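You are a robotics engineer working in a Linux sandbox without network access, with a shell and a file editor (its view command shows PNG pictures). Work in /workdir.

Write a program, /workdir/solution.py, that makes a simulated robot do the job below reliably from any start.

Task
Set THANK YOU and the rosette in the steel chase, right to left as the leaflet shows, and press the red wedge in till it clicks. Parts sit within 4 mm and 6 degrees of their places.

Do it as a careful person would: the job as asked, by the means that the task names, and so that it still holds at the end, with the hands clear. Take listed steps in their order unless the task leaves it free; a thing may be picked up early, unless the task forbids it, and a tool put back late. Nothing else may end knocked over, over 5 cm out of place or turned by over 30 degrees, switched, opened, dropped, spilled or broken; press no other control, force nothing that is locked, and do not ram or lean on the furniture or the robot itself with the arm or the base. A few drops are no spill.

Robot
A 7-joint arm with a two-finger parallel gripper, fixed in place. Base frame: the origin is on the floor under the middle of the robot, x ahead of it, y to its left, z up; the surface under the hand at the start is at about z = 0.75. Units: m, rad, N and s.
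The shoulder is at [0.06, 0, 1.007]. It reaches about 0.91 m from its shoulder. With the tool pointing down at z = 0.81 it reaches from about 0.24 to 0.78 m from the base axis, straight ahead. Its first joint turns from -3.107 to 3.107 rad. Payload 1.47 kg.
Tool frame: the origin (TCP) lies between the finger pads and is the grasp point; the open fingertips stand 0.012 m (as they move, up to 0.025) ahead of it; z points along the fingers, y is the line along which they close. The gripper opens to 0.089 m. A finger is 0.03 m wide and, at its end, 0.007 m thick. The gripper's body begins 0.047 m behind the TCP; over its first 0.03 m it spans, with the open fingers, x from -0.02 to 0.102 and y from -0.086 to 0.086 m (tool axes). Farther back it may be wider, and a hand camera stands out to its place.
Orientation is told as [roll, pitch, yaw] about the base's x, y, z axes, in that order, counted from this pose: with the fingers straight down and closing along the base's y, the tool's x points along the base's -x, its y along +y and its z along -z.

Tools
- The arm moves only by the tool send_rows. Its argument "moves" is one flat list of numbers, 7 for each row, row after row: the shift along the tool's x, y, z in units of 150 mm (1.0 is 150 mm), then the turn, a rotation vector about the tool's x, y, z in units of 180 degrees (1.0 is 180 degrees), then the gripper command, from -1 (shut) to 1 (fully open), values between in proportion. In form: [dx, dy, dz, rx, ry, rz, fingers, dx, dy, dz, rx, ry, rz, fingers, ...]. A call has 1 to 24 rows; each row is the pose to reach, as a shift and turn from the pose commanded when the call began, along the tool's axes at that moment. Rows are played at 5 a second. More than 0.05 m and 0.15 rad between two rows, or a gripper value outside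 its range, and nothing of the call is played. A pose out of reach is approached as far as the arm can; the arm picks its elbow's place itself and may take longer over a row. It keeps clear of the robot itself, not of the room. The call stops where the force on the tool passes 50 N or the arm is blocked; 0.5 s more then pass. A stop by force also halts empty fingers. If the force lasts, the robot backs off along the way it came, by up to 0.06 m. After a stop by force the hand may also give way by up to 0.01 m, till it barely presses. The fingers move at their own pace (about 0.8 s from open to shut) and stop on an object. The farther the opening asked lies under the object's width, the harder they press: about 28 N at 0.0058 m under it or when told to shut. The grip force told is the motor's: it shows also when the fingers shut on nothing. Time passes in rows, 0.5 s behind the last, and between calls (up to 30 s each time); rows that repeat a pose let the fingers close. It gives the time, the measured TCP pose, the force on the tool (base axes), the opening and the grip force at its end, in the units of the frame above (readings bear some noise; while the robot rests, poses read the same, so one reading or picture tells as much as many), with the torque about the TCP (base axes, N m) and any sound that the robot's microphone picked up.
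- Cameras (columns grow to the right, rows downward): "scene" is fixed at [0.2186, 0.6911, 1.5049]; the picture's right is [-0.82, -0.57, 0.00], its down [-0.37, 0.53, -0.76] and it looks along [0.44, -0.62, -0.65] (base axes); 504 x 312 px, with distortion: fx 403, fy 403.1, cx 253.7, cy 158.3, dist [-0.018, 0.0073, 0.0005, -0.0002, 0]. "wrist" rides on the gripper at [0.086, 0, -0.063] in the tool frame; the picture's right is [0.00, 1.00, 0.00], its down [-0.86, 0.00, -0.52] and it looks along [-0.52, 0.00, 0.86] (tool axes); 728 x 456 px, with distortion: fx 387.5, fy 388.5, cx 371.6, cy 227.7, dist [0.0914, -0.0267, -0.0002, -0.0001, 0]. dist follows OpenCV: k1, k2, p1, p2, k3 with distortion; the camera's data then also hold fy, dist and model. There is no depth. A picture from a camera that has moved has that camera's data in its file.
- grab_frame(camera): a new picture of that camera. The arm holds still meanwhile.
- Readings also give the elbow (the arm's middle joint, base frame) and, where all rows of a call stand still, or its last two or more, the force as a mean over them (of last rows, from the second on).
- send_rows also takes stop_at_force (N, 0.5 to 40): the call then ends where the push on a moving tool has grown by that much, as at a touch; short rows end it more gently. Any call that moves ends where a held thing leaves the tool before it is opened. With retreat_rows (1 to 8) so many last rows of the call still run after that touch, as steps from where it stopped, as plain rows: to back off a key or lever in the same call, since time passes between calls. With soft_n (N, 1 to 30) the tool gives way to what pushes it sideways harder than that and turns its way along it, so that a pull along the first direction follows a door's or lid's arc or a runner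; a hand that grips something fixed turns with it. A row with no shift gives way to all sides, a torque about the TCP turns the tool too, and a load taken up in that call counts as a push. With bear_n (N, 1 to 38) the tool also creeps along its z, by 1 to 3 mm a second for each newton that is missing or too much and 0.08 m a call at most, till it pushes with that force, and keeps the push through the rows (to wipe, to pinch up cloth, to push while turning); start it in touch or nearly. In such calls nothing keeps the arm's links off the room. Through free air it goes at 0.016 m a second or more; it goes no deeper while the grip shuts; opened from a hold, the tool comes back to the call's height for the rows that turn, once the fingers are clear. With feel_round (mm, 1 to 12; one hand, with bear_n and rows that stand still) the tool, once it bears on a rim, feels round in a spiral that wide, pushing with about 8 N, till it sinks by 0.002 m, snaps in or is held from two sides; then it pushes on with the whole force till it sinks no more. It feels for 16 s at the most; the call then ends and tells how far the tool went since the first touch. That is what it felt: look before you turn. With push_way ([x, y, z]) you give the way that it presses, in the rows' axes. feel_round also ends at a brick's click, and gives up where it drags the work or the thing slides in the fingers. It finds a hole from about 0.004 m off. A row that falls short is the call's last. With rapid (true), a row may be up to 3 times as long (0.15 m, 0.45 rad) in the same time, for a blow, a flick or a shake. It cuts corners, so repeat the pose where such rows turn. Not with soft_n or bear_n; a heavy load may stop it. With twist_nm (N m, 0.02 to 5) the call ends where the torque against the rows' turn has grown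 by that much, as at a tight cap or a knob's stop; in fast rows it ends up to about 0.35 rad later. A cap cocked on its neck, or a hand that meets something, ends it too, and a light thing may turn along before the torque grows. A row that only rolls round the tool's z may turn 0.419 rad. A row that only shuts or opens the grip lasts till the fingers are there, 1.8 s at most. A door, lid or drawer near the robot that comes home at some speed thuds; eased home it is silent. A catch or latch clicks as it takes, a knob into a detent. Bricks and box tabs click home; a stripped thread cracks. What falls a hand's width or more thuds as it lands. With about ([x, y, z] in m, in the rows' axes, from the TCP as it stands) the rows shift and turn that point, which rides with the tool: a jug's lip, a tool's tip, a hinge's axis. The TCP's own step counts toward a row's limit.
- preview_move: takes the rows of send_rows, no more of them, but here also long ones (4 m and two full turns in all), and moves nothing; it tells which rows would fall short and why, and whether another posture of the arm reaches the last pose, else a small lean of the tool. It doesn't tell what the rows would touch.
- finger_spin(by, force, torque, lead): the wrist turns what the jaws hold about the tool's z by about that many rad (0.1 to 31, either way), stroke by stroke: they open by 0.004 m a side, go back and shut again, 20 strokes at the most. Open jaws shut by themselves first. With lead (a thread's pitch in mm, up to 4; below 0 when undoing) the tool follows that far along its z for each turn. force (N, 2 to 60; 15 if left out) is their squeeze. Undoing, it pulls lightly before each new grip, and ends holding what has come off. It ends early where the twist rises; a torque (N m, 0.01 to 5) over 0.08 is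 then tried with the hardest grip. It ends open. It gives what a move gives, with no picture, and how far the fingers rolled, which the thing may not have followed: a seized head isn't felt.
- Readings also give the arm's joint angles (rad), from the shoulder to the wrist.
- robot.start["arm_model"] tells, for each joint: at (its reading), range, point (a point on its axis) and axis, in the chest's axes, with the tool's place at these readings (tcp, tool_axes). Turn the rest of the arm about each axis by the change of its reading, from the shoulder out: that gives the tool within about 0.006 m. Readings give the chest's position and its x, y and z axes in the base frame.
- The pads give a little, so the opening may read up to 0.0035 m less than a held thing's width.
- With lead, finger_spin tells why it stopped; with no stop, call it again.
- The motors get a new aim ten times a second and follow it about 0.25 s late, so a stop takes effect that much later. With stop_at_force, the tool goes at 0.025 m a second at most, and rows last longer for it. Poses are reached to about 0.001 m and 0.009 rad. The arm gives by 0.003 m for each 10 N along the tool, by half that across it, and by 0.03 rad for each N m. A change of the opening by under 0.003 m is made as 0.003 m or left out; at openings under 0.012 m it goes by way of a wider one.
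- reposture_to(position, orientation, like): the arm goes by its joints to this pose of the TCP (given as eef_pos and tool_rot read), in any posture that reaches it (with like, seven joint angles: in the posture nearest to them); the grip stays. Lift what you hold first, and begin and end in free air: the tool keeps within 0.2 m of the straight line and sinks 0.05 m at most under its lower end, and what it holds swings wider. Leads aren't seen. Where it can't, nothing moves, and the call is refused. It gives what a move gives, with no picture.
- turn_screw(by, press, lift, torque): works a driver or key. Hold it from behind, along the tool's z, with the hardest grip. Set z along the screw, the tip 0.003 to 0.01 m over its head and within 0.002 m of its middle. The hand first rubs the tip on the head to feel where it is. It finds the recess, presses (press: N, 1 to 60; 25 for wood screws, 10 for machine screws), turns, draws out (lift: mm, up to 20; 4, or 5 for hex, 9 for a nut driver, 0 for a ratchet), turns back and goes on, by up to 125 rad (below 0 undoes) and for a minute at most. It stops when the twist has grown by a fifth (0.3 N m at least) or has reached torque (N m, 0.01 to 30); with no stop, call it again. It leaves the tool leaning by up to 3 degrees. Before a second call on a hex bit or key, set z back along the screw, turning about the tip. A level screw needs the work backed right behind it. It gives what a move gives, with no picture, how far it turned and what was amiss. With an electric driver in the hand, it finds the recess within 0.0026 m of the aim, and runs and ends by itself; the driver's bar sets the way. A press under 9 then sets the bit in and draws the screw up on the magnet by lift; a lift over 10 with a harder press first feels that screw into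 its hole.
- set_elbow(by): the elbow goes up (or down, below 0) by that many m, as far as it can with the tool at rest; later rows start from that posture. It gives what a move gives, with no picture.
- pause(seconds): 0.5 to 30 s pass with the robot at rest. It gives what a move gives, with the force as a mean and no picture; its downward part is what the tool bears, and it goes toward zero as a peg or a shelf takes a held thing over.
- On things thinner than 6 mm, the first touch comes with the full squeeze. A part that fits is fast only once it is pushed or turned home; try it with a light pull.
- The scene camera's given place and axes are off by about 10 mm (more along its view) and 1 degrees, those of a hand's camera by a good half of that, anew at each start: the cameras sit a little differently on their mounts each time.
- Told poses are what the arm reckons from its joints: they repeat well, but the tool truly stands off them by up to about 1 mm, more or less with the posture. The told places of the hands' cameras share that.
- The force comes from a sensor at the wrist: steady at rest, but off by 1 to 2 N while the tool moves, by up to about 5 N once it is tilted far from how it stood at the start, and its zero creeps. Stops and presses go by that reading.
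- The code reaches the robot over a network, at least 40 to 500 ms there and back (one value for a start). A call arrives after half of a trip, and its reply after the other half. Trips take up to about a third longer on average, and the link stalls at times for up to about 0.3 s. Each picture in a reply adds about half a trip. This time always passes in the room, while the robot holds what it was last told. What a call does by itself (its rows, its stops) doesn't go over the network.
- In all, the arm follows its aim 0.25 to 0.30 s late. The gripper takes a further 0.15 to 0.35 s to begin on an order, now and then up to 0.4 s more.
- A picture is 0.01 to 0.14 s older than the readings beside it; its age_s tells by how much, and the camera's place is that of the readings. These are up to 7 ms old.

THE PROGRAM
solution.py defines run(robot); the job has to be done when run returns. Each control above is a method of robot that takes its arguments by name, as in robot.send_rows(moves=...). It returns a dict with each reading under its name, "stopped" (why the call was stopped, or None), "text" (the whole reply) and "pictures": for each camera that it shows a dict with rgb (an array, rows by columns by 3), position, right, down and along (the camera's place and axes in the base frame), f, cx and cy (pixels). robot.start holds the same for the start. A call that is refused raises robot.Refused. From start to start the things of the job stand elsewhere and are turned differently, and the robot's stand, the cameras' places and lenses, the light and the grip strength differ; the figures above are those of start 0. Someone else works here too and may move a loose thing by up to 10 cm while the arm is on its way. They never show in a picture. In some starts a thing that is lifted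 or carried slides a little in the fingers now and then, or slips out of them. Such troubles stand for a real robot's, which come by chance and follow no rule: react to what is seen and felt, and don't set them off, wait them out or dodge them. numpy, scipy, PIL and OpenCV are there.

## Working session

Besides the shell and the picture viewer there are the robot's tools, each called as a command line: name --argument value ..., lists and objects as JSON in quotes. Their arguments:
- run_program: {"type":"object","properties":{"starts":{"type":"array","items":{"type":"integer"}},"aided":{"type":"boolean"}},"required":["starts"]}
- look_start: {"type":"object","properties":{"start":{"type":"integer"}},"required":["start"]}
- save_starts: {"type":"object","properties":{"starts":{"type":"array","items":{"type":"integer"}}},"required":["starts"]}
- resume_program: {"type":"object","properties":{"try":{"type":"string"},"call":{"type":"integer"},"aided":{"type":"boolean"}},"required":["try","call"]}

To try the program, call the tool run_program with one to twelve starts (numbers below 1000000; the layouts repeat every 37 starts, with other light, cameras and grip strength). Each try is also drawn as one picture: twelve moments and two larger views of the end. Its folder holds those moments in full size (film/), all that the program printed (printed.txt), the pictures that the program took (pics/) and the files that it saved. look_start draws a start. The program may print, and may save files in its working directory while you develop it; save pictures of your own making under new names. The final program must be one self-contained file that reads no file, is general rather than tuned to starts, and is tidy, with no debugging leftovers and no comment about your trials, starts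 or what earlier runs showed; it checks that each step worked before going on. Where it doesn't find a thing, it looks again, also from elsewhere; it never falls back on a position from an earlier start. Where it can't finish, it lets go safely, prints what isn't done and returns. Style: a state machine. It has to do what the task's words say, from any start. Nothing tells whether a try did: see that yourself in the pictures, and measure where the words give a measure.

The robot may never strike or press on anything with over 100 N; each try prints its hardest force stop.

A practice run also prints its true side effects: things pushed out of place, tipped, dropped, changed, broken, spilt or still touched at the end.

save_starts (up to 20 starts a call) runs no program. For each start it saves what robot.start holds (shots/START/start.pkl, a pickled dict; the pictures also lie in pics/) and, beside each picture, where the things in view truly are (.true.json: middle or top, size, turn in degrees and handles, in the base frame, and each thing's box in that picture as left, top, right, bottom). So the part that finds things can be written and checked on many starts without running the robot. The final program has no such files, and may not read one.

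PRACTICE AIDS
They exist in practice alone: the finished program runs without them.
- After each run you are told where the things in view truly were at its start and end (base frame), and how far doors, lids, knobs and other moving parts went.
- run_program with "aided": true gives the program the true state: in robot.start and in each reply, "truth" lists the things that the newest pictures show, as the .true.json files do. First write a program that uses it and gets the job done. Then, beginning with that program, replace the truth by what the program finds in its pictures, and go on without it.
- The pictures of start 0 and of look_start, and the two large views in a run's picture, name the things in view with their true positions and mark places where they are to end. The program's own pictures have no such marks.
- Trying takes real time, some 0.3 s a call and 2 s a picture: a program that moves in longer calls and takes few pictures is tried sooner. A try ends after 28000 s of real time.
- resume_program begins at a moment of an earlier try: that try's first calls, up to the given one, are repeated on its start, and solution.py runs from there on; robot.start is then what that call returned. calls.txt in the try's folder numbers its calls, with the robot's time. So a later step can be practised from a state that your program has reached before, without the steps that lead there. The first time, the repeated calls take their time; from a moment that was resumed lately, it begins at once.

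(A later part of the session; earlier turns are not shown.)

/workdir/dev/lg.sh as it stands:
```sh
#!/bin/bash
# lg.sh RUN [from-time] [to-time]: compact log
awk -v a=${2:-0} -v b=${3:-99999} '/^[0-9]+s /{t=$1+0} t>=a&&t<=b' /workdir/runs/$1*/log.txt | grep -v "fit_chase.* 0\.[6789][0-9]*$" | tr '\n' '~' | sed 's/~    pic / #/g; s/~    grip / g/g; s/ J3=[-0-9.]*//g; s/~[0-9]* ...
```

run_program --starts '[11,6,7,8,9,10,12,13]' --aided true

```text
start 11: the program ran to its end; ended at 558 s after 219 calls; force stops 0; side effects: none; picture: runs/019_start11/film.png
truly, at the start (base frame, m): steel chase middle [0.46, 0.038, 0.757], turned -104.0 degrees; letter t block middle [0.674, -0.096, 0.765], turned -154.0 degrees; letter h block middle [0.69, 0.07, 0.77], turned 95.0 degrees; letter a block middle [0.738, 0.149, 0.765], turned 1.0 degrees; letter n block middle [0.693, -0.052, 0.77], turned -90.0 degrees; letter k block middle [0.693, 0.0, 0.77], turned -90.0 degrees; blank space block middle [0.693, 0.201, 0.756], turned -98.0 degrees; letter y block middle [0.595, 0.159, 0.77], turned 169.0 degrees; letter o block middle [0.584, 0.05, 0.77], turned 115.0 degrees; letter u block middle [0.572, -0.019, 0.77], turned 141.0 degrees; rosette block middle [0.683, 0.14, 0.77], turned 4.0 degrees; locking wedge middle [0.582, -0.093, 0.764], turned -83.0 degrees; letter r block middle [0.637, 0.104, 0.77], turned -90.0 degrees; letter s block middle [0.637, 0.052, 0.77], turned -90.0 degrees; type board middle [0.637, 0.052, 0.755], turned -90.0 degrees; letter e block middle [0.693, 0.104, 0.77], turned -90.0 degrees
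truly, at the end (base frame, m): steel chase middle [0.46, 0.038, 0.757], turned -104.0 degrees; letter t block middle [0.436, -0.061, 0.766], turned -104.0 degrees; letter h block middle [0.44, -0.042, 0.766], turned -104.0 degrees; letter a block middle [0.738, 0.149, 0.765], turned 1.0 degrees; letter n block middle [0.693, -0.052, 0.77], turned -90.0 degrees; letter k block middle [0.693, 0.0, 0.77], turned -90.0 degrees; blank space block middle [0.693, 0.201, 0.756], turned -98.0 degrees; letter y block middle [0.595, 0.159, 0.77], turned 169.0 degrees; letter o block middle [0.584, 0.05, 0.77], turned 115.0 degrees; letter u block middle [0.572, -0.019, 0.77], turned 141.0 degrees; rosette block middle [0.683, 0.14, 0.77], turned 4.0 degrees; locking wedge middle [0.582, -0.093, 0.764], turned -83.0 degrees; letter e block middle [0.693, 0.104, 0.77], turned -90.0 degrees; letter r block middle [0.637, 0.104, 0.77], turned -90.0 degrees; clear hood middle [0.802, 0.052, 0.784], turned -90.0 degrees; letter s block middle [0.637, 0.052, 0.77], turned -90.0 degrees
truly, parts that move: red ink pad lid turns from 0 (shut) to 125 (open) degrees: -0 at the start, -0 to -0 on the way, -0 at the end
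Not done: not seen set in the chase: A, N, K, blank, Y, O, U, rosette, wedge.
Not done: the wedge has not clicked home.
t=558 pics=83 cpu=127 survey=1 elbow=1 study=17 pick=17 align=2 insert=2 check_set=2 OFF: A -237.4 242.9 -0.6 y105 t26; N -10.7 247.9 4.4 y14 t0; K -41.0 235.3 4.4 y14 t0; blank -219.8 186.6 -7.7 y6 t89; Y -139.2 101.7 4.4 y-87 t0; O -10.0 117.4 4.4 y39 t0; U 80.5 122.5 4.4 y-115 t0; rosette -76.9 191.7 4.4 y-72 t0; wedge 197.9 150.1 -7.8 y21 t101

start 6: the program ran to its end; ended at 709 s after 374 calls; force stops 0; side effects: none; picture: runs/019_start6/film.png
truly, at the start (base frame, m): steel chase middle [0.509, 0.118, 0.757], turned -79.0 degrees; letter t block middle [0.687, 0.05, 0.77], turned -90.0 degrees; letter h block middle [0.743, 0.102, 0.77], turned -90.0 degrees; letter a block middle [0.741, 0.226, 0.77], turned -69.0 degrees; letter n block middle [0.743, 0.009, 0.77], turned -33.0 degrees; letter k block middle [0.743, 0.05, 0.77], turned -90.0 degrees; blank space block middle [0.739, -0.054, 0.756], turned -90.0 degrees; letter y block middle [0.631, 0.206, 0.77], turned -90.0 degrees; letter o block middle [0.688, 0.22, 0.77], turned -116.0 degrees; letter u block middle [0.641, 0.094, 0.77], turned 13.0 degrees; rosette block middle [0.631, 0.154, 0.77], turned -90.0 degrees; locking wedge middle [0.644, 0.011, 0.768], turned 115.0 degrees; invoice middle [0.655, -0.125, 0.75], its own corners [[0.547, -0.056, 0.75], [0.554, -0.204, 0.75], [0.764, -0.194, 0.75], [0.756, -0.046, 0.75]], 100% lying open; letter s block middle [0.687, 0.102, 0.77], turned -90.0 degrees; rocker blotter middle [0.58, -0.315, 0.778], turned -84.0 degrees; phrase stamp middle [0.68, -0.285, 0.794], turned -95.0 degrees
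truly, at the end (base frame, m): steel chase middle [0.509, 0.118, 0.757], turned -79.0 degrees; letter t block middle [0.529, 0.018, 0.766], turned -79.0 degrees; letter h block middle [0.526, 0.036, 0.766], turned -79.0 degrees; letter a block middle [0.521, 0.056, 0.766], turned -79.0 degrees; letter n block middle [0.517, 0.077, 0.766], turned 101.0 degrees; letter k block middle [0.513, 0.096, 0.766], turned -79.0 degrees; blank space block middle [0.51, 0.112, 0.764], turned -79.0 degrees; letter y block middle [0.507, 0.128, 0.766], turned -79.0 degrees; letter o block middle [0.504, 0.149, 0.766], turned 101.0 degrees; letter u block middle [0.499, 0.169, 0.766], turned -79.0 degrees; rosette block middle [0.495, 0.192, 0.766], turned -79.0 degrees; locking wedge middle [0.49, 0.217, 0.772], turned -78.0 degrees; letter r block middle [0.687, 0.154, 0.77], turned -90.0 degrees; letter s block middle [0.687, 0.102, 0.77], turned -90.0 degrees; type board middle [0.687, 0.102, 0.755], turned -90.0 degrees; letter e block middle [0.743, 0.154, 0.77], turned -90.0 degrees
truly, parts that move: red ink pad lid turns from 0 (shut) to 125 (open) degrees: -0 at the start, -0 to -0 on the way, -0 at the end; pre-inked stamp top slides from 0 (shut) to 8 (open) mm: -0 at the start, -0 to -0 on the way, -0 at the end; phrase stamp wheel turns from 0 (shut) to 270 (open) degrees: 0 at the start, 0 to 0 on the way, 0 at the end
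t=709 pics=71 cpu=80 survey=1 elbow=2 pick=15 align=11 insert=15 check_set=11 park=4 study=2 press=1 heard snap=1 ALL SET

start 7: the program ran to its end; ended at 701 s after 370 calls; force stops 0; side effects: none; picture: runs/019_start7/film.png
truly, at the start (base frame, m): steel chase middle [0.445, 0.07, 0.757], turned 78.0 degrees; letter t block middle [0.637, 0.0, 0.77], turned -90.0 degrees; letter h block middle [0.693, 0.052, 0.77], turned -90.0 degrees; letter a block middle [0.693, 0.156, 0.77], turned -90.0 degrees; letter n block middle [0.699, -0.074, 0.77], turned -156.0 degrees; letter k block middle [0.693, 0.0, 0.77], turned -90.0 degrees; blank space block middle [0.6, -0.103, 0.756], turned -89.0 degrees; letter y block middle [0.591, 0.206, 0.76], turned -89.0 degrees; letter o block middle [0.593, 0.112, 0.77], turned -90.0 degrees; letter u block middle [0.637, -0.052, 0.77], turned -90.0 degrees; rosette block middle [0.589, 0.002, 0.77], turned -54.0 degrees; locking wedge middle [0.581, -0.052, 0.776], turned -90.0 degrees; invoice middle [0.605, -0.176, 0.75], its own corners [[0.497, -0.107, 0.75], [0.504, -0.255, 0.75], [0.714, -0.244, 0.75], [0.707, -0.097, 0.75]], 100% lying open; phrase stamp middle [0.63, -0.335, 0.794], turned -95.0 degrees; rocker blotter middle [0.53, -0.365, 0.778], turned -84.0 degrees; letter s block middle [0.637, 0.052, 0.77], turned -90.0 degrees
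truly, at the end (base frame, m): steel chase middle [0.445, 0.07, 0.757], turned 78.0 degrees; letter t block middle [0.466, 0.17, 0.766], turned 78.0 degrees; letter h block middle [0.462, 0.151, 0.766], turned 78.0 degrees; letter a block middle [0.458, 0.131, 0.766], turned 78.0 degrees; letter n block middle [0.454, 0.111, 0.766], turned -102.0 degrees; letter k block middle [0.449, 0.091, 0.766], turned 78.0 degrees; blank space block middle [0.447, 0.075, 0.764], turned 78.0 degrees; letter y block middle [0.444, 0.06, 0.766], turned 78.0 degrees; letter o block middle [0.439, 0.039, 0.766], turned 78.0 degrees; letter u block middle [0.434, 0.019, 0.766], turned 78.0 degrees; rosette block middle [0.43, -0.005, 0.766], turned 78.0 degrees; locking wedge middle [0.425, -0.029, 0.772], turned -101.0 degrees; letter s block middle [0.637, 0.052, 0.77], turned -90.0 degrees; type board middle [0.637, 0.052, 0.755], turned -90.0 degrees; letter r block middle [0.637, 0.104, 0.77], turned -90.0 degrees; letter e block middle [0.693, 0.104, 0.77], turned -90.0 degrees
truly, parts that move: red ink pad lid turns from 0 (shut) to 125 (open) degrees: -0 at the start, -0 to -0 on the way, -0 at the end; phrase stamp wheel turns from 0 (shut) to 270 (open) degrees: 0 at the start, 0 to 0 on the way, 0 at the end
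t=701 pics=72 cpu=148 survey=1 elbow=3 pick=16 align=11 insert=12 check_set=11 study=3 park=5 press=1 heard snap=1 ALL SET

start 8: the program ran to its end; ended at 583 s after 330 calls; force stops 0; side effects: none; picture: runs/019_start8/film.png
truly, at the start (base frame, m): steel chase middle [0.473, 0.079, 0.757], turned -81.0 degrees; letter t block middle [0.637, 0.05, 0.77], turned -90.0 degrees; letter h block middle [0.693, 0.102, 0.77], turned -90.0 degrees; letter a block middle [0.693, 0.206, 0.77], turned -90.0 degrees; letter n block middle [0.696, -0.027, 0.77], turned 98.0 degrees; letter k block middle [0.693, 0.05, 0.77], turned -90.0 degrees; blank space block middle [0.581, 0.102, 0.768], turned -90.0 degrees; letter y block middle [0.581, 0.206, 0.77], turned -90.0 degrees; letter o block middle [0.619, 0.247, 0.762], turned 103.0 degrees; letter u block middle [0.653, -0.042, 0.766], turned 15.0 degrees; rosette block middle [0.581, 0.154, 0.77], turned -90.0 degrees; locking wedge middle [0.584, 0.061, 0.768], turned -140.0 degrees; letter r block middle [0.637, 0.154, 0.77], turned -90.0 degrees; letter s block middle [0.637, 0.102, 0.77], turned -90.0 degrees; type board middle [0.637, 0.102, 0.755], turned -90.0 degrees; letter e block middle [0.693, 0.154, 0.77], turned -90.0 degrees
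truly, at the end (base frame, m): steel chase middle [0.473, 0.079, 0.757], turned -81.0 degrees; letter t block middle [0.49, -0.022, 0.766], turned -81.0 degrees; letter h block middle [0.487, -0.003, 0.766], turned -80.0 degrees; letter a block middle [0.484, 0.018, 0.766], turned -81.0 degrees; letter n block middle [0.48, 0.038, 0.766], turned 99.0 degrees; letter k block middle [0.477, 0.058, 0.766], turned -81.0 degrees; blank space block middle [0.474, 0.074, 0.764], turned -81.0 degrees; letter y block middle [0.472, 0.09, 0.766], turned -81.0 degrees; letter o block middle [0.468, 0.11, 0.766], turned 99.0 degrees; letter u block middle [0.465, 0.13, 0.766], turned -81.0 degrees; rosette block middle [0.46, 0.155, 0.766], turned 100.0 degrees; locking wedge middle [0.457, 0.178, 0.772], turned -80.0 degrees; letter r block middle [0.637, 0.154, 0.77], turned -90.0 degrees; letter s block middle [0.637, 0.102, 0.77], turned -90.0 degrees; type board middle [0.637, 0.102, 0.755], turned -90.0 degrees; letter e block middle [0.693, 0.154, 0.77], turned -90.0 degrees
truly, parts that move: red ink pad lid turns from 0 (shut) to 125 (open) degrees: -0 at the start, -0 to -0 on the way, -0 at the end
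t=583 pics=67 cpu=51 survey=1 pick=12 align=11 insert=11 check_set=11 study=3 slid=1 park=1 press=1 heard snap=1 ALL SET

start 9: the program ran to its end; ended at 986 s after 457 calls; force stops 0; side effects: none; picture: runs/019_start9/film.png
truly, at the start (base frame, m): steel chase middle [0.473, -0.048, 0.757], turned -89.0 degrees; letter t block middle [0.651, -0.088, 0.77], turned -90.0 degrees; letter h block middle [0.707, -0.036, 0.77], turned -90.0 degrees; letter a block middle [0.707, 0.068, 0.77], turned -90.0 degrees; letter n block middle [0.707, -0.14, 0.77], turned -90.0 degrees; letter k block middle [0.707, -0.088, 0.77], turned -90.0 degrees; blank space block middle [0.595, -0.036, 0.768], turned -90.0 degrees; letter y block middle [0.595, 0.068, 0.77], turned -90.0 degrees; letter o block middle [0.605, -0.098, 0.77], turned -41.0 degrees; letter u block middle [0.614, -0.181, 0.766], turned 34.0 degrees; rosette block middle [0.595, 0.016, 0.77], turned -90.0 degrees; locking wedge middle [0.658, -0.147, 0.768], turned 113.0 degrees; invoice middle [0.605, -0.275, 0.75], its own corners [[0.496, -0.207, 0.75], [0.504, -0.354, 0.75], [0.714, -0.344, 0.75], [0.706, -0.196, 0.75]], 100% lying open; letter s block middle [0.651, -0.036, 0.77], turned -90.0 degrees; type board middle [0.651, -0.036, 0.755], turned -90.0 degrees; letter r block middle [0.651, 0.016, 0.77], turned -90.0 degrees
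truly, at the end (base frame, m): steel chase middle [0.473, -0.048, 0.757], turned -89.0 degrees; letter t block middle [0.475, -0.15, 0.766], turned -89.0 degrees; letter h block middle [0.474, -0.131, 0.766], turned -89.0 degrees; letter a block middle [0.474, -0.111, 0.766], turned -89.0 degrees; letter n block middle [0.474, -0.09, 0.766], turned -89.0 degrees; letter k block middle [0.473, -0.07, 0.766], turned -89.0 degrees; blank space block middle [0.473, -0.054, 0.764], turned 91.0 degrees; letter y block middle [0.473, -0.038, 0.766], turned -89.0 degrees; letter o block middle [0.473, -0.018, 0.766], turned -89.0 degrees; letter u block middle [0.472, 0.003, 0.766], turned -89.0 degrees; rosette block middle [0.471, 0.026, 0.766], turned -89.0 degrees; locking wedge middle [0.471, 0.052, 0.772], turned 91.0 degrees; letter r block middle [0.651, 0.016, 0.77], turned -90.0 degrees; letter s block middle [0.651, -0.036, 0.77], turned -90.0 degrees; type board middle [0.651, -0.036, 0.755], turned -90.0 degrees; letter e block middle [0.707, 0.016, 0.77], turned -90.0 degrees
truly, parts that move: red ink pad lid turns from 0 (shut) to 125 (open) degrees: -0 at the start, -0 to -0 on the way, -0 at the end; phrase stamp wheel turns from 0 (shut) to 270 (open) degrees: 0 at the start, 0 to 0 on the way, 0 at the end
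t=986 pics=129 cpu=141 survey=6 elbow=2 pick=13 align=11 insert=12 check_set=11 study=6 park=1 slid=2 press=1 heard snap=1 ALL SET

start 10: the program ran to its end; ended at 610 s after 336 calls; force stops 0; side effects: none; picture: runs/019_start10/film.png
truly, at the start (base frame, m): steel chase middle [0.513, 0.078, 0.757], turned -78.0 degrees; letter t block middle [0.621, 0.019, 0.77], turned -107.0 degrees; letter h block middle [0.743, 0.052, 0.77], turned -90.0 degrees; letter a block middle [0.738, 0.169, 0.77], turned -6.0 degrees; letter n block middle [0.743, -0.052, 0.77], turned -90.0 degrees; letter k block middle [0.743, 0.0, 0.77], turned -90.0 degrees; blank space block middle [0.663, 0.195, 0.764], turned -161.0 degrees; letter y block middle [0.635, 0.206, 0.76], turned 86.0 degrees; letter o block middle [0.687, 0.156, 0.77], turned -90.0 degrees; letter u block middle [0.687, -0.052, 0.77], turned -90.0 degrees; rosette block middle [0.631, 0.104, 0.77], turned -90.0 degrees; locking wedge middle [0.683, -0.017, 0.768], turned -91.0 degrees; letter r block middle [0.687, 0.104, 0.77], turned -90.0 degrees; letter s block middle [0.687, 0.052, 0.77], turned -90.0 degrees; type board middle [0.687, 0.052, 0.755], turned -90.0 degrees; stamped sheet middle [0.722, 0.309, 0.75], its own corners [[0.574, 0.415, 0.75], [0.573, 0.205, 0.75], [0.87, 0.204, 0.75], [0.871, 0.414, 0.75]], 100% lying open
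truly, at the end (base frame, m): steel chase middle [0.513, 0.078, 0.757], turned -78.0 degrees; letter t block middle [0.534, -0.021, 0.766], turned -78.0 degrees; letter h block middle [0.53, -0.003, 0.766], turned -78.0 degrees; letter a block middle [0.526, 0.017, 0.766], turned -78.0 degrees; letter n block middle [0.522, 0.037, 0.766], turned 102.0 degrees; letter k block middle [0.518, 0.057, 0.766], turned -78.0 degrees; blank space block middle [0.515, 0.073, 0.764], turned -78.0 degrees; letter y block middle [0.512, 0.088, 0.766], turned -78.0 degrees; letter o block middle [0.507, 0.108, 0.766], turned -78.0 degrees; letter u block middle [0.503, 0.129, 0.766], turned -78.0 degrees; rosette block middle [0.498, 0.153, 0.766], turned -78.0 degrees; locking wedge middle [0.493, 0.177, 0.772], turned 102.0 degrees; letter r block middle [0.687, 0.104, 0.77], turned -90.0 degrees; letter s block middle [0.687, 0.052, 0.77], turned -90.0 degrees; type board middle [0.687, 0.052, 0.755], turned -90.0 degrees; letter e block middle [0.743, 0.104, 0.77], turned -90.0 degrees
truly, parts that move: red ink pad lid turns from 0 (shut) to 125 (open) degrees: -0 at the start, -0 to -0 on the way, -0 at the end; phrase stamp wheel turns from 0 (shut) to 270 (open) degrees: 0 at the start, 0 to 0 on the way, 0 at the end
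t=610 pics=68 cpu=62 survey=1 pick=13 align=11 insert=11 check_set=11 study=3 slid=1 park=2 press=1 heard snap=1 ALL SET

start 12: the program ran to its end; ended at 551 s after 305 calls; force stops 0; side effects: none; picture: runs/019_start12/film.png
truly, at the start (base frame, m): steel chase middle [0.455, 0.098, 0.757], turned -102.0 degrees; letter t block middle [0.567, 0.023, 0.77], turned -7.0 degrees; letter h block middle [0.693, 0.102, 0.77], turned -90.0 degrees; letter a block middle [0.693, 0.206, 0.77], turned -90.0 degrees; letter n block middle [0.693, -0.002, 0.77], turned -90.0 degrees; letter k block middle [0.693, 0.05, 0.77], turned -90.0 degrees; blank space block middle [0.573, -0.027, 0.768], turned 34.0 degrees; letter y block middle [0.59, 0.23, 0.77], turned -2.0 degrees; letter o block middle [0.637, 0.206, 0.77], turned -90.0 degrees; letter u block middle [0.578, 0.164, 0.77], turned -158.0 degrees; rosette block middle [0.594, 0.111, 0.77], turned 92.0 degrees; locking wedge middle [0.65, -0.037, 0.765], turned -90.0 degrees; stamped sheet middle [0.672, 0.359, 0.75], its own corners [[0.524, 0.465, 0.75], [0.523, 0.255, 0.75], [0.82, 0.254, 0.75], [0.821, 0.464, 0.75]], 100% lying open; letter r block middle [0.637, 0.154, 0.77], turned -90.0 degrees
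truly, at the end (base frame, m): steel chase middle [0.455, 0.098, 0.757], turned -102.0 degrees; letter t block middle [0.434, -0.002, 0.766], turned -102.0 degrees; letter h block middle [0.438, 0.017, 0.766], turned -102.0 degrees; letter a block middle [0.442, 0.037, 0.766], turned -102.0 degrees; letter n block middle [0.446, 0.057, 0.766], turned 78.0 degrees; letter k block middle [0.451, 0.076, 0.766], turned -102.0 degrees; blank space block middle [0.454, 0.092, 0.764], turned 78.0 degrees; letter y block middle [0.457, 0.108, 0.766], turned -102.0 degrees; letter o block middle [0.461, 0.128, 0.766], turned -102.0 degrees; letter u block middle [0.466, 0.148, 0.766], turned -102.0 degrees; rosette block middle [0.471, 0.172, 0.766], turned 78.0 degrees; locking wedge middle [0.476, 0.196, 0.772], turned 78.0 degrees; letter r block middle [0.637, 0.154, 0.77], turned -90.0 degrees; letter s block middle [0.637, 0.102, 0.77], turned -90.0 degrees; type board middle [0.637, 0.102, 0.755], turned -90.0 degrees; letter e block middle [0.693, 0.154, 0.77], turned -90.0 degrees
truly, parts that move: red ink pad lid turns from 0 (shut) to 125 (open) degrees: -0 at the start, -0 to -0 on the way, -0 at the end
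t=551 pics=65 cpu=50 survey=1 pick=11 align=11 insert=13 check_set=11 study=2 slid=3 press=1 heard snap=1 ALL SET

start 13: the program ran to its end; ended at 564 s after 327 calls; force stops 0; side effects: none; picture: runs/019_start13/film.png
truly, at the start (base frame, m): steel chase middle [0.466, 0.086, 0.757], turned -92.0 degrees; letter t block middle [0.637, 0.0, 0.77], turned -90.0 degrees; letter h block middle [0.693, 0.052, 0.77], turned -90.0 degrees; letter a block middle [0.693, 0.156, 0.77], turned -90.0 degrees; letter n block middle [0.693, -0.052, 0.77], turned -90.0 degrees; letter k block middle [0.693, 0.0, 0.77], turned -90.0 degrees; blank space block middle [0.581, 0.052, 0.768], turned -90.0 degrees; letter y block middle [0.628, 0.144, 0.77], turned -4.0 degrees; letter o block middle [0.667, 0.214, 0.761], turned 91.0 degrees; letter u block middle [0.58, 0.011, 0.77], turned -134.0 degrees; rosette block middle [0.581, 0.104, 0.77], turned -90.0 degrees; locking wedge middle [0.581, -0.052, 0.776], turned -90.0 degrees; letter s block middle [0.637, 0.052, 0.77], turned -90.0 degrees; type board middle [0.637, 0.052, 0.755], turned -90.0 degrees; invoice middle [0.605, -0.175, 0.75], its own corners [[0.496, -0.107, 0.75], [0.504, -0.254, 0.75], [0.714, -0.244, 0.75], [0.706, -0.096, 0.75]], 100% lying open; letter r block middle [0.637, 0.104, 0.77], turned -90.0 degrees
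truly, at the end (base frame, m): steel chase middle [0.466, 0.086, 0.757], turned -92.0 degrees; letter t block middle [0.462, -0.016, 0.766], turned -92.0 degrees; letter h block middle [0.463, 0.003, 0.766], turned -92.0 degrees; letter a block middle [0.464, 0.024, 0.766], turned -92.0 degrees; letter n block middle [0.465, 0.044, 0.766], turned 88.0 degrees; letter k block middle [0.465, 0.064, 0.766], turned -92.0 degrees; blank space block middle [0.467, 0.08, 0.764], turned 88.0 degrees; letter y block middle [0.467, 0.096, 0.766], turned -92.0 degrees; letter o block middle [0.468, 0.117, 0.766], turned 88.0 degrees; letter u block middle [0.468, 0.137, 0.766], turned -92.0 degrees; rosette block middle [0.469, 0.161, 0.766], turned 88.0 degrees; locking wedge middle [0.471, 0.187, 0.772], turned 88.0 degrees; letter r block middle [0.637, 0.104, 0.77], turned -90.0 degrees; letter s block middle [0.637, 0.052, 0.77], turned -90.0 degrees; type board middle [0.637, 0.052, 0.755], turned -90.0 degrees; letter e block middle [0.693, 0.104, 0.77], turned -90.0 degrees
truly, parts that move: red ink pad lid turns from 0 (shut) to 125 (open) degrees: -0 at the start, -0 to -0 on the way, -0 at the end
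t=564 pics=68 cpu=57 survey=1 elbow=1 pick=13 align=11 insert=11 check_set=11 study=3 park=2 press=1 heard snap=1 ALL SET
```

```bash
cd /workdir; dev/lg.sh 019_start11 130 215; echo; dev/lg.sh 019_start9 | grep -v "^ [A-Za-z]* m[01].[0-9]* @" | grep -B3 -A3 "survey" | head -60
```

```text
138s choose H
 move H m1.26 @694.7 40.0 769.3 t0 y91 [true H d1.0 t0 y91] sets cost 2.6 w 24/33 pitch 0>-0 tip 7.5 0.0 1.0
138s pick H #20
 fit_again H m0.89 @694.4 40.0 769.3 t0 y90 [true H d0.9 t0 y91] 0.0 0.3 0.0 / 0.0 0.0 -0.4 g0.0 -> 24.0
155s align H #21
 fit_held H m0.87 @443.0 -36.2 815.5 t0 y-104 [true H d1.1 t0 y-104] -0.0 0.7 -0.4 / 0.0 -0.2 0.0
164s insert H #22
 fit_held H m0.96 @442.7 -36.0 779.4 t0 y-104 [true H d0.9 t0 y-104] 0.0 0.4 0.4 / -0.0 0.2 -0.0 g32.0 -> 32.0
178s check_set H g50.0 -> 49.9 #23
 fit_in_line H m0.79 @441.0 -42.0 765.6 t0 y-104 [true H d1.1 t0 y-104] -0.1 -0.4 -0.0 / 0.2 -0.3 -0.2
179s study A #24 #25 #26
 A m1.23 @738.3 149.1 764.7 t27 y1 [true A d0.4 t26 y1]
 move A m1.23 @738.3 149.1 764.7 t27 y1 [true A d0.4 t26 y1] to 405.0 250.0 761.6 up 0.0 0.0 1.0 cost 6.1 w 24/33 pitch -5>23 tip -12.0 0.0 -1.0
193s pick A #27
 fit_again None A
202s study A #28 #29 #30
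 A m1.05 @738.4 149.1 764.4 t27 y1 [true A d0.7 t26 y1]
 cpu 5

0s survey 
 ELBOW 1.1 -> 0.6 1.7 s -0.0 -0.1 0.4 / 0.1 -0.1 0.0 #0 #1 #2 #3 #4 #5 #6 #7 #8
 chase 473.3 -49.5 750.0 -89.0 [0.473, -0.048, 0.757] -89.0 back 103.0 0.0 0.0
 cpu 30
--
 fit_again None wedge
542s study wedge #62 #63 #64 #65 #66 #67
 cpu 9
573s survey wedge #68 #69 #70 #71 #72 #73 #74 #75 #76
 chase 473.0 -49.5 750.0 -89.1 [0.473, -0.048, 0.757] -89.0 back 102.0 -0.0 0.0
 cpu 14
627s study wedge #77 #78 #79 #80 #81 #82
 cpu 9
671s survey wedge #83 #84 #85 #86 #87 #88 #89 #90 #91
 chase 473.2 -49.5 750.0 -89.1 [0.473, -0.048, 0.757] -89.0 back 102.0 0.0 0.0
 cpu 13
725s survey wedge #92 #93 #94 #95 #96 #97 #98 #99 #100
 chase 473.3 -49.3 750.0 -89.1 [0.473, -0.048, 0.757] -89.0 back 102.0 -0.0 0.0
 cpu 15
780s survey wedge #101 #102 #103 #104 #105 #106 #107 #108 #109
 chase 473.4 -49.4 750.0 -89.1 [0.473, -0.048, 0.757] -89.0 back 102.0 -0.0 0.0
 cpu 12
835s survey wedge #110 #111 #112 #113 #114 #115 #116 #117
 ELBOW -1.2 -> -0.4 2.3 s 0.1 0.7 -0.9 / -0.0 0.0 0.1 #118
 chase 473.3 -49.1 750.0 -89.1 [0.473, -0.048, 0.757] -89.0 back 101.0 0.0 0.0
 cpu 12
--
 STOP row 14: FORCE heard snap at 472.1 50.7 814.3 F -0.8 1.3 0.5 w 0.0
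971s inspect wedge #127 #128
983s finish wedge
t=986 pics=129 cpu=141 survey=6 elbow=2 pick=13 align=11 insert=12 check_set=11 study=6 park=1 slid=2 press=1 heard snap=1 ALL SET
```

```bash
cd /workdir; ls; ls dev src runs | head -120; wc -l src/*
```

```text
dev
pics
runs
shots
solution.py
src
start0
dev:
a.png
base.py
bench0.pkl
bench11.pkl
bench2.pkl
bench24.pkl
bench30.pkl
bench35.pkl
build.py
cam.py
ed.py
ex1.py
ex2.py
ex3.py
ex4.py
ex5.py
fix0.npy
fix1.npy
fix11.npy
fix2.npy
fix24.npy
fix30.npy
fix35.npy
hk.py
lg.sh
m1.png
m2.png
montage.py
sol.py
t1.py
t10.py
t11.py
t12.py
t13.py
t14.py
t2.py
t3.py
t4.py
t5.py
t6.py
t7.py
t8.py
t9.py
util.py
v1.py
v2.py
v3.py

runs:
002_start1
004_start1
005_start1
006_start0
006_start11
006_start2
006_start24
006_start30
006_start35
007_start3
008_start3
009_start3
010_start4
011_start4
012_start4
013_start3
014_start3
015_start3
016_start1
017_start0
017_start11
017_start2
017_start24
018_start11
018_start19
018_start24
018_start34
018_start35
018_start5
019_start10
019_start11
019_start12
019_start13
019_start6
019_start7
019_start8
019_start9

src:
a_head.py
b_things.py
c_vision.py
d_find.py
e_arm.py
f_plan.py
g_job.py
  145 src/a_head.py
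  211 src/b_things.py
  386 src/c_vision.py
  268 src/d_find.py
  143 src/e_arm.py
  251 src/f_plan.py
  419 src/g_job.py
 1823 total
```

```bash
cd /workdir; cat src/g_job.py
```

```text
# ---------------------------------------------------------------- the job

class Snag(Exception):
    """A motion did not end where it should."""


class Job:
    """A state machine: each state is a method that gives the next one."""

    def __init__(self, robot):
        self.arm, self.bench = Arm(robot), Bench()
        self.planner = Planner(self.bench, self.arm.chain)
        self.refusal = robot.Refused
        self.part = self.move = self.held = None
        self.count = Counter()
        self.calibrated = self.locked = False
        self.studied = set()

    def run(self):
        state = self.survey
        while state:
            try:
                state = state()
            except (Snag, self.refusal):
                state = self.recover if self.allows('recover', 12) else self.finish

    def allows(self, what, limit):
        self.count[what] += 1
        return self.count[what] <= limit

    # Motions

    def load(self):
        """The hand and what it holds, in the tool frame."""
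        boxes = hand_boxes(self.arm.opening) + hand_boxes(self.arm.asked)
        return boxes + self.move.part.shape.boxes.placed(self.held) if self.held else boxes

    def rise(self):
        goal = self.bench.aloft(self.arm.aim, self.load())
        if goal.p[2] > self.arm.aim.p[2] + MM and not self.arm.line(goal, 12 * MM):
            raise Snag

    def travel(self, goal):
        """Go over everything to the goal, or to the free height above it."""
        self.rise()
        arm, load = self.arm, self.load()
        goal = self.bench.aloft(goal, load)
        joints = arm.chain.solve(goal)
        if joints is None:
            raise Snag
        arm.mind_elbow()
        way = [self.bench.aloft(pose, load, 0.6 * EZ - 0.8 * EX) for pose in arm.swing(goal, joints)]
        arm.follow(way + way[-1:], (24 if self.held else 45) * MM)
        if arm.reply['stopped']:
            raise Snag
        if not self.is_at(goal):
            self.reposture(goal, joints)
            if not (arm.line(goal) and self.is_at(goal)):
                raise Snag

    def is_at(self, goal):
        distance, angle = self.arm.tool.apart(goal)
        return distance < 3 * MM and angle < 0.03

    def drawn_in(self, pose):
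        """The pose, raised high and drawn towards the robot."""
        inward = np.clip(np.hypot(*pose.p[:2]) - 0.55, 0, None) * unit(pose.p * (1, 1, 0))
        return pose.shifted(EZ * max(0, DESK + 0.22 - pose.p[2]) - inward)

    def reposture(self, goal, joints):
        """Unwind the arm, high above the desk."""
        self.arm.line(self.drawn_in(self.arm.aim), 30 * MM)
        if self.arm.reply['stopped'] or not self.arm.reposture(self.drawn_in(goal), joints):
            raise Snag

    def look(self, target, distance, yaw, pitch):
        """A picture of the target, from as near to the given direction as the arm gets."""
        changes = sorted(itertools.product((0, 0.3, -0.3, 0.6, -0.6), (0, 0.2, 0.4, 0.6, 0.8)), key=np.linalg.norm)
        for aside, steeper in changes:
            pose = viewpoint(target, distance, yaw + aside, min(pitch + steeper, 0.7))
            raised = self.bench.aloft(pose, self.load())
            if raised.p[2] < pose.p[2] + 25 * MM and self.arm.chain.solve(raised) is not None:
                self.travel(raised)
                return [self.arm.picture()]
        return []

    def look_round(self, target, distance, yaw, pitch):
        """Pictures of the target from three sides."""
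        yaws = sorted((yaw + k * 2.1 for k in (0, 1, -1)), key=lambda each: wrapped(each - bearing(target)))
        if self.arm.joints[6] < 0:
            yaws.reverse()
        return [picture for each in yaws for picture in self.look(target, distance, each, pitch)]

    def look_at_chase(self):
        chase = self.bench.chase
        across = heading(chase) + np.pi / 2 * np.sign(-wrapped(heading(chase)))
        return [picture for x, aside in ((50, 0.5), (-50, -0.5))
                for picture in self.look(chase.at((x * MM, 0, CHASE_TOP)), 0.24, across + aside, 0.35)]

    def let_go(self):
        self.held = None
        self.arm.grip(self.move.width + 2 * RELEASE_PLAY)

    def still_held(self):
        return abs(self.arm.opening - self.move.width) < 4 * MM

    # Finding things

    def survey(self):
        """Look over the whole desk, and forget what was known."""
        if not self.allows('survey', 6):
            return self.finish
        bench, twist = self.bench, (0, 0.35, -0.35, 0.6, -0.6, 0.15)[self.count['survey'] - 1]
        self.rise()
        self.arm.asked = FULL_OPENING
        pictures = self.look(np.array([0.56, 0.04 + 0.3 * twist, DESK]), 0.46, twist / 2, 0.5)
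        board = find_board(pictures) if pictures else None
        if board is None:
            return self.survey
        bench.board, bench.back = board, bench.back or board * Pose(p=(105 * MM, 0, 0))
        for x, y, yaw, pitch in ((20, 80, 0.7, 0.2), (0, 80, 2.3, 0.05), (-40, 0, 0, 0.45), (20, -80, -0.7, 0.2),
                                 (0, -80, -2.3, 0.05), (-170, 0, -1.4, 0.35)):
            pictures += self.look(board.at((x * MM, y * MM, 10 * MM)), 0.29, yaw + twist, pitch)
        self.calibrated = self.calibrated or calibrate(self.arm.optics, pictures, board.p)
        if not self.calibrated:
            return self.survey
        bench.board, _ = fit_edges(pictures, BOARD_EDGES, find_board(pictures) or board, (8, 5, 3, 1.5), freedom=ON_DESK)
        bench.back, chase = find_back_edge(pictures, bench.board), find_chase(pictures)
        if chase is None:
            return self.survey
        bench.chase, bench.parts = chase, []
        self.studied.clear()
        close = self.look_at_chase()
        self.read_line(close)
        bench.parts += find_parts(pictures + close, bench.in_front, bench.parts, bench.cover())
        return self.choose

    def read_line(self, pictures):
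        """Measure the chase and check which parts stand in it; False if the chase is not where it was."""
        bench = self.bench
        chase, support = fit_chase(pictures, bench.chase, boxes_of(bench.parts), (4, 3, 2, 1.5))
        if support < 0.3:
            return False
        bench.move_chase(chase)
        bench.parts = [part for part in bench.parts if not bench.is_set(part)]
        line = [Part(name, chase * place_of(name)) for name in LINE]
        for part in line:
            neighbours = boxes_of(other for other in line[:-1] if other is not part)
            found = fit_in_line(pictures, part, CHASE_BOXES[:4].placed(chase) + neighbours)
            if bench.is_set(found):
                bench.parts = [other for other in bench.parts if other.name != part.name] + [found]
        return True

    def choose(self):
        """Decide what to handle next."""
        bench, name = self.bench, self.bench.next_name()
        if name is None:
            return self.press
        if name == 'wedge' and not self.count['line read']:
            return self.check_line
        unread = [part for part in bench.parts if not part.sure and name in GLYPHS]
        part = bench.named(name) or max(unread, key=lambda part: part.name == name, default=None)
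        if part is None:
            return self.survey
        blockers = bench.in_the_way(part) if part.sure else []
        self.part = blockers[0] if blockers else part
        if self.part not in self.studied and not (self.part.upright and self.part.merit > 1.1):
            return self.study
        self.move = self.planner.next_move_aside(self.part) if blockers else self.planner.next_move(part, part.sure)
        if self.move is None:
            return self.survey
        self.part = self.move.part
        return self.pick if self.allows(('pick', name), 14) else self.finish

    def study(self):
        """Look at the part from close by, then from farther off if it is not there."""
        bench, part = self.bench, self.part
        if not self.allows('study', 80):
            return self.finish
        if part in bench.parts:
            bench.parts.remove(part)
        self.rise()
        self.arm.asked = FULL_OPENING
        face = part.pose.R[:, 2]
        lying = abs(face[2]) < 0.7
        yaw, pictures = bearing(face) if lying else heading(self.arm.tool), []
        place = np.r_[part.pose.p[:2], DESK + 15 * MM]
        for distance, radius, pitch in ((0.19, 40 * MM, -0.2 if lying else 0), (0.32, 160 * MM, 0.15)):
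            pictures += self.look_round(place, distance, yaw + 1.0 * bool(pictures), pitch)
            found = find_parts(pictures, lambda points: bench.in_front(points)
                               & (np.linalg.norm((points - place)[..., :2], axis=-1) < radius),
                               bench.parts, bench.cover())
            bench.parts += found
            self.studied.update(other for other in found if np.linalg.norm(other.pose.p - place) < 40 * MM)
            if any(other.name == part.name or not (other.sure and part.sure) for other in found):
                return self.choose
        return self.survey

    def check_line(self):
        """Read the whole line before it is locked."""
        self.arm.asked = FULL_OPENING
        if not self.read_line(self.look_at_chase()):
            return self.survey
        self.count['line read'] = self.bench.next_name() in ('wedge', None)
        return self.choose

    # Handling a part

    def pick(self):
        arm, bench, move, part = self.arm, self.bench, self.move, self.part
        self.rise()
        arm.asked = move.opening
        axes = part.pose.R @ move.grasp.R
        back = unit(EZ - axes[:, 1] * axes[2, 1])
        self.travel((part.pose * move.grasp).shifted(back * 45 * MM))
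        self.studied.discard(part)
        seen = fit_again([arm.picture()], part, bench.cover(part), ON_DESK)
        part.merit = 0
        if seen is None or seen.pose.apart(part.pose)[0] > 4 * MM or seen.pose.apart(part.pose)[1] > 8 * DEG:
            return self.study
        part.pose = seen.pose
        grip = part.pose * move.grasp
        above = grip.shifted(back * 24 * MM)
        if not (arm.follow([above, above], 20 * MM) and arm.line(grip, 3 * MM, stop_at_force=7)):
            arm.line(above, 8 * MM)
            return self.study
        arm.grip(0)
        if abs(arm.opening - move.width) > (1.5 if part.sure else 4.5) * MM:
            arm.grip(max(move.opening, arm.opening + 6 * MM))
            arm.line(above, 8 * MM)
            return self.study
        move.width, self.held = arm.opening, move.grasp.inverse()
        bench.parts.remove(part)
        if not arm.line(above, 6 * MM):
            raise Snag
        return self.align if move.sets else self.park

    def park(self):
        """Put the held part down on the free desk."""
        arm, move = self.arm, self.move
        goal = (move.goal * self.held.inverse()).shifted(EZ * 0.8 * MM)
        self.travel(goal)
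        if not (arm.line(goal.shifted(EZ * 14 * MM)) and self.still_held()):
            raise Snag
        arm.line(goal, 1.5 * MM, stop_at_force=5)
        self.part.pose = move.goal
        self.let_go()
        self.bench.parts.append(self.part)
        self.rise()
        if not self.part.sure:
            return self.study
        self.studied.add(self.part)
        return self.choose

    def measure_hold(self):
        """See how the part sits in the fingers and where the chase is; gives the next state if either is lost."""
        arm, bench = self.arm, self.bench
        arm.pause()
        picture = arm.picture()
        seen = fit_held(picture, replace(self.part, pose=arm.tool * self.held))
        if seen is None:
            return self.put_aside
        self.held = arm.tool.inverse() * seen.pose
        sideways = leeway((0, 5, 0), (0, 0, 3), bench.chase.R)
        chase, support = fit_chase([picture], bench.chase, seen.boxes + boxes_of(bench.parts), (3, 2, 1.5, 1), sideways)
        if support < 0.45:
            return self.seek_chase
        bench.move_chase(chase)
        return None

    def tool_for(self, x, y, z):
        """The tool's pose that has the held part this far from its place, along the chase's axes."""
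        return self.bench.chase * Pose(p=(x, y, z)) * self.move.goal * self.held.inverse()

    def lead_in(self):
        return 0 if self.part.name == 'wedge' else LEAD_IN

    def align(self):
        """Bring the held part over the channel, a little short of its place."""
        self.travel(self.tool_for(-self.lead_in(), 0, 0))
        self.count['insert'] = 0
        return self.measure_hold() or self.insert

    def seek_chase(self):
        """Find the chase anew, with the part still in the fingers."""
        bench = self.bench
        if not self.allows('seek chase', 6):
            return self.put_aside
        pictures = [picture for aside in (0.5, -0.5)
                    for picture in self.look(bench.chase.p, 0.36, bearing(bench.chase.p) + aside, 0.45)]
        chase = find_chase(pictures) if pictures else None
        if chase is None:
            return self.put_aside
        bench.move_chase(chase)
        if not self.read_line(self.look_at_chase()) or bench.next_name() != self.part.name:
            return self.put_aside
        return self.align if self.planner.reaches(self.move, chase * self.move.goal) else self.put_aside

    def insert(self):
        """Lower the part between the rails, and slide it up to the one before."""
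        arm, bench, part = self.arm, self.bench, self.part
        if not self.allows('insert', 7):
            return self.put_aside
        aside = (0, 0, 0.4, -0.4, 0.8, -0.8, 0)[self.count['insert'] - 1] * MM
        lead, rails = self.lead_in(), CHASE_TOP - CHASE_FLOOR
        entry = rails + (17 * MM if part.name == 'wedge' else 3.5 * MM)
        if not arm.line(self.tool_for(-lead, aside, entry), 10 * MM):
            raise Snag
        trouble = self.measure_hold()
        if trouble:
            return trouble
        hand = hand_boxes(self.move.width + 2 * RELEASE_PLAY, self.move.width - 3 * MM)
        low = next((low for low in np.array([0, 1.5, 3]) * MM + RELEASE_HEIGHT
                    if hand.placed(self.tool_for(0, 0, low)).gap(bench.obstacles()) > -0.7 * MM), None)
        if low is None or arm.chain.solve(self.tool_for(0, 0, low)) is None:
            return self.put_aside
        start = self.tool_for(-lead, aside, entry)

        def in_line(tool):
            foot = (tool * self.held).p - EZ * part.shape.half[2]
            return (abs(bench.chase.local(foot)[1] - aside) < 0.2 * MM and abs(turn_of(tool.R @ start.R.T)[2]) < 0.007)

        if not (arm.line(start) and arm.settle(start, in_line)):
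            raise Snag
        end = self.tool_for(-lead, aside, low)
        for _ in range(2):
            if arm.line(Pose(arm.aim.R, np.r_[arm.aim.p[:2], end.p[2]]), 1.2 * MM, stop_at_force=5):
                break
            if not self.still_held():
                raise Snag
            if arm.tool.p[2] - end.p[2] + low > rails - 3 * MM:
                return self.insert
        if lead:
            arm.line(Pose(arm.aim.R, arm.aim.p + (self.tool_for(0, aside, low).p - end.p)), 1.5 * MM, stop_at_force=4)
        part.pose = self.tool_for(0, 0, 0) * self.held
        self.let_go()
        bench.parts.append(part)
        self.rise()
        return self.check_set

    def check_set(self):
        bench, part = self.bench, self.part
        self.arm.grip(50 * MM)
        seen = fit_in_line([self.arm.picture()], part, bench.cover(part))
        if not bench.is_set(seen):
            return self.study
        part.pose = seen.pose
        return self.choose

    def put_aside(self):
        """Put down a part that cannot be set as it is held."""
        if not self.still_held():
            raise Snag
        self.rise()
        up = SIDES[(SIDES @ (self.arm.tool.R[2] @ self.held.R)).argmax()]
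        self.move.grasp = self.held.inverse()
        self.move.goal = next(self.planner.parkings(self.move, up), None)
        return self.park if self.move.goal else self.finish

    def recover(self):
        """After a motion went wrong: put down what is held, or look for it."""
        if self.held and self.still_held():
            return self.put_aside
        if not self.held:
            return self.survey
        self.part.pose, self.held = self.arm.tool * self.held, None
        return self.study

    # Locking

    def press(self):
        """Press the wedge down with the shut fingertips until it clicks."""
        arm, bench = self.arm, self.bench
        if not self.allows('press', 4):
            return self.finish
        wedge = bench.named('wedge')
        head = wedge.pose.at(EZ * wedge.shape.half[2])
        poses = [Pose(tool_axes(heading(bench.chase) + quarter * np.pi / 2), head + TIP_AHEAD * EZ) for quarter in range(4)]
        touch = next(pose for pose in sorted(poses, key=lambda pose: pose.apart(arm.tool)[1])
                     if arm.chain.solve(pose) is not None)
        self.rise()
        arm.grip(0)
        self.travel(touch)
        arm.line(touch.shifted(5 * MM * EZ), 10 * MM)
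        for force in (24, 34):
            arm.line(touch.shifted(-22 * MM * EZ), 1.3 * MM, stop_at_force=force)
            if any(sound in str(arm.reply.get('heard')) for sound in ('snap', 'click')):
                self.locked = True
                break
        self.rise()
        return self.inspect

    def inspect(self):
        self.arm.asked = FULL_OPENING
        if not self.read_line(self.look_at_chase()):
            return self.survey
        return self.finish if self.locked else self.choose

    def finish(self):
        """Put down what is held, take the hand clear, and say what is left undone."""
        arm = self.arm
        try:
            if self.held:
                arm.shift(-EZ * ((self.load().placed(arm.aim)).lowest() - DESK), stride=3 * MM, stop_at_force=5)
                self.let_go()
            arm.shift(EZ * max(0, DESK + 0.15 - arm.aim.p[2]))
        except self.refusal:
            print('Not done: the hand could not be taken clear.')
        missing = [name for name in LINE if not self.bench.chase or not self.bench.is_set(self.bench.named(name))]
        if missing:
            print('Not done: not seen set in the chase: ' + ', '.join(missing) + '.')
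        if not self.locked:
            print('Not done: the wedge has not clicked home.')


def run(robot):
    Job(robot).run()
```

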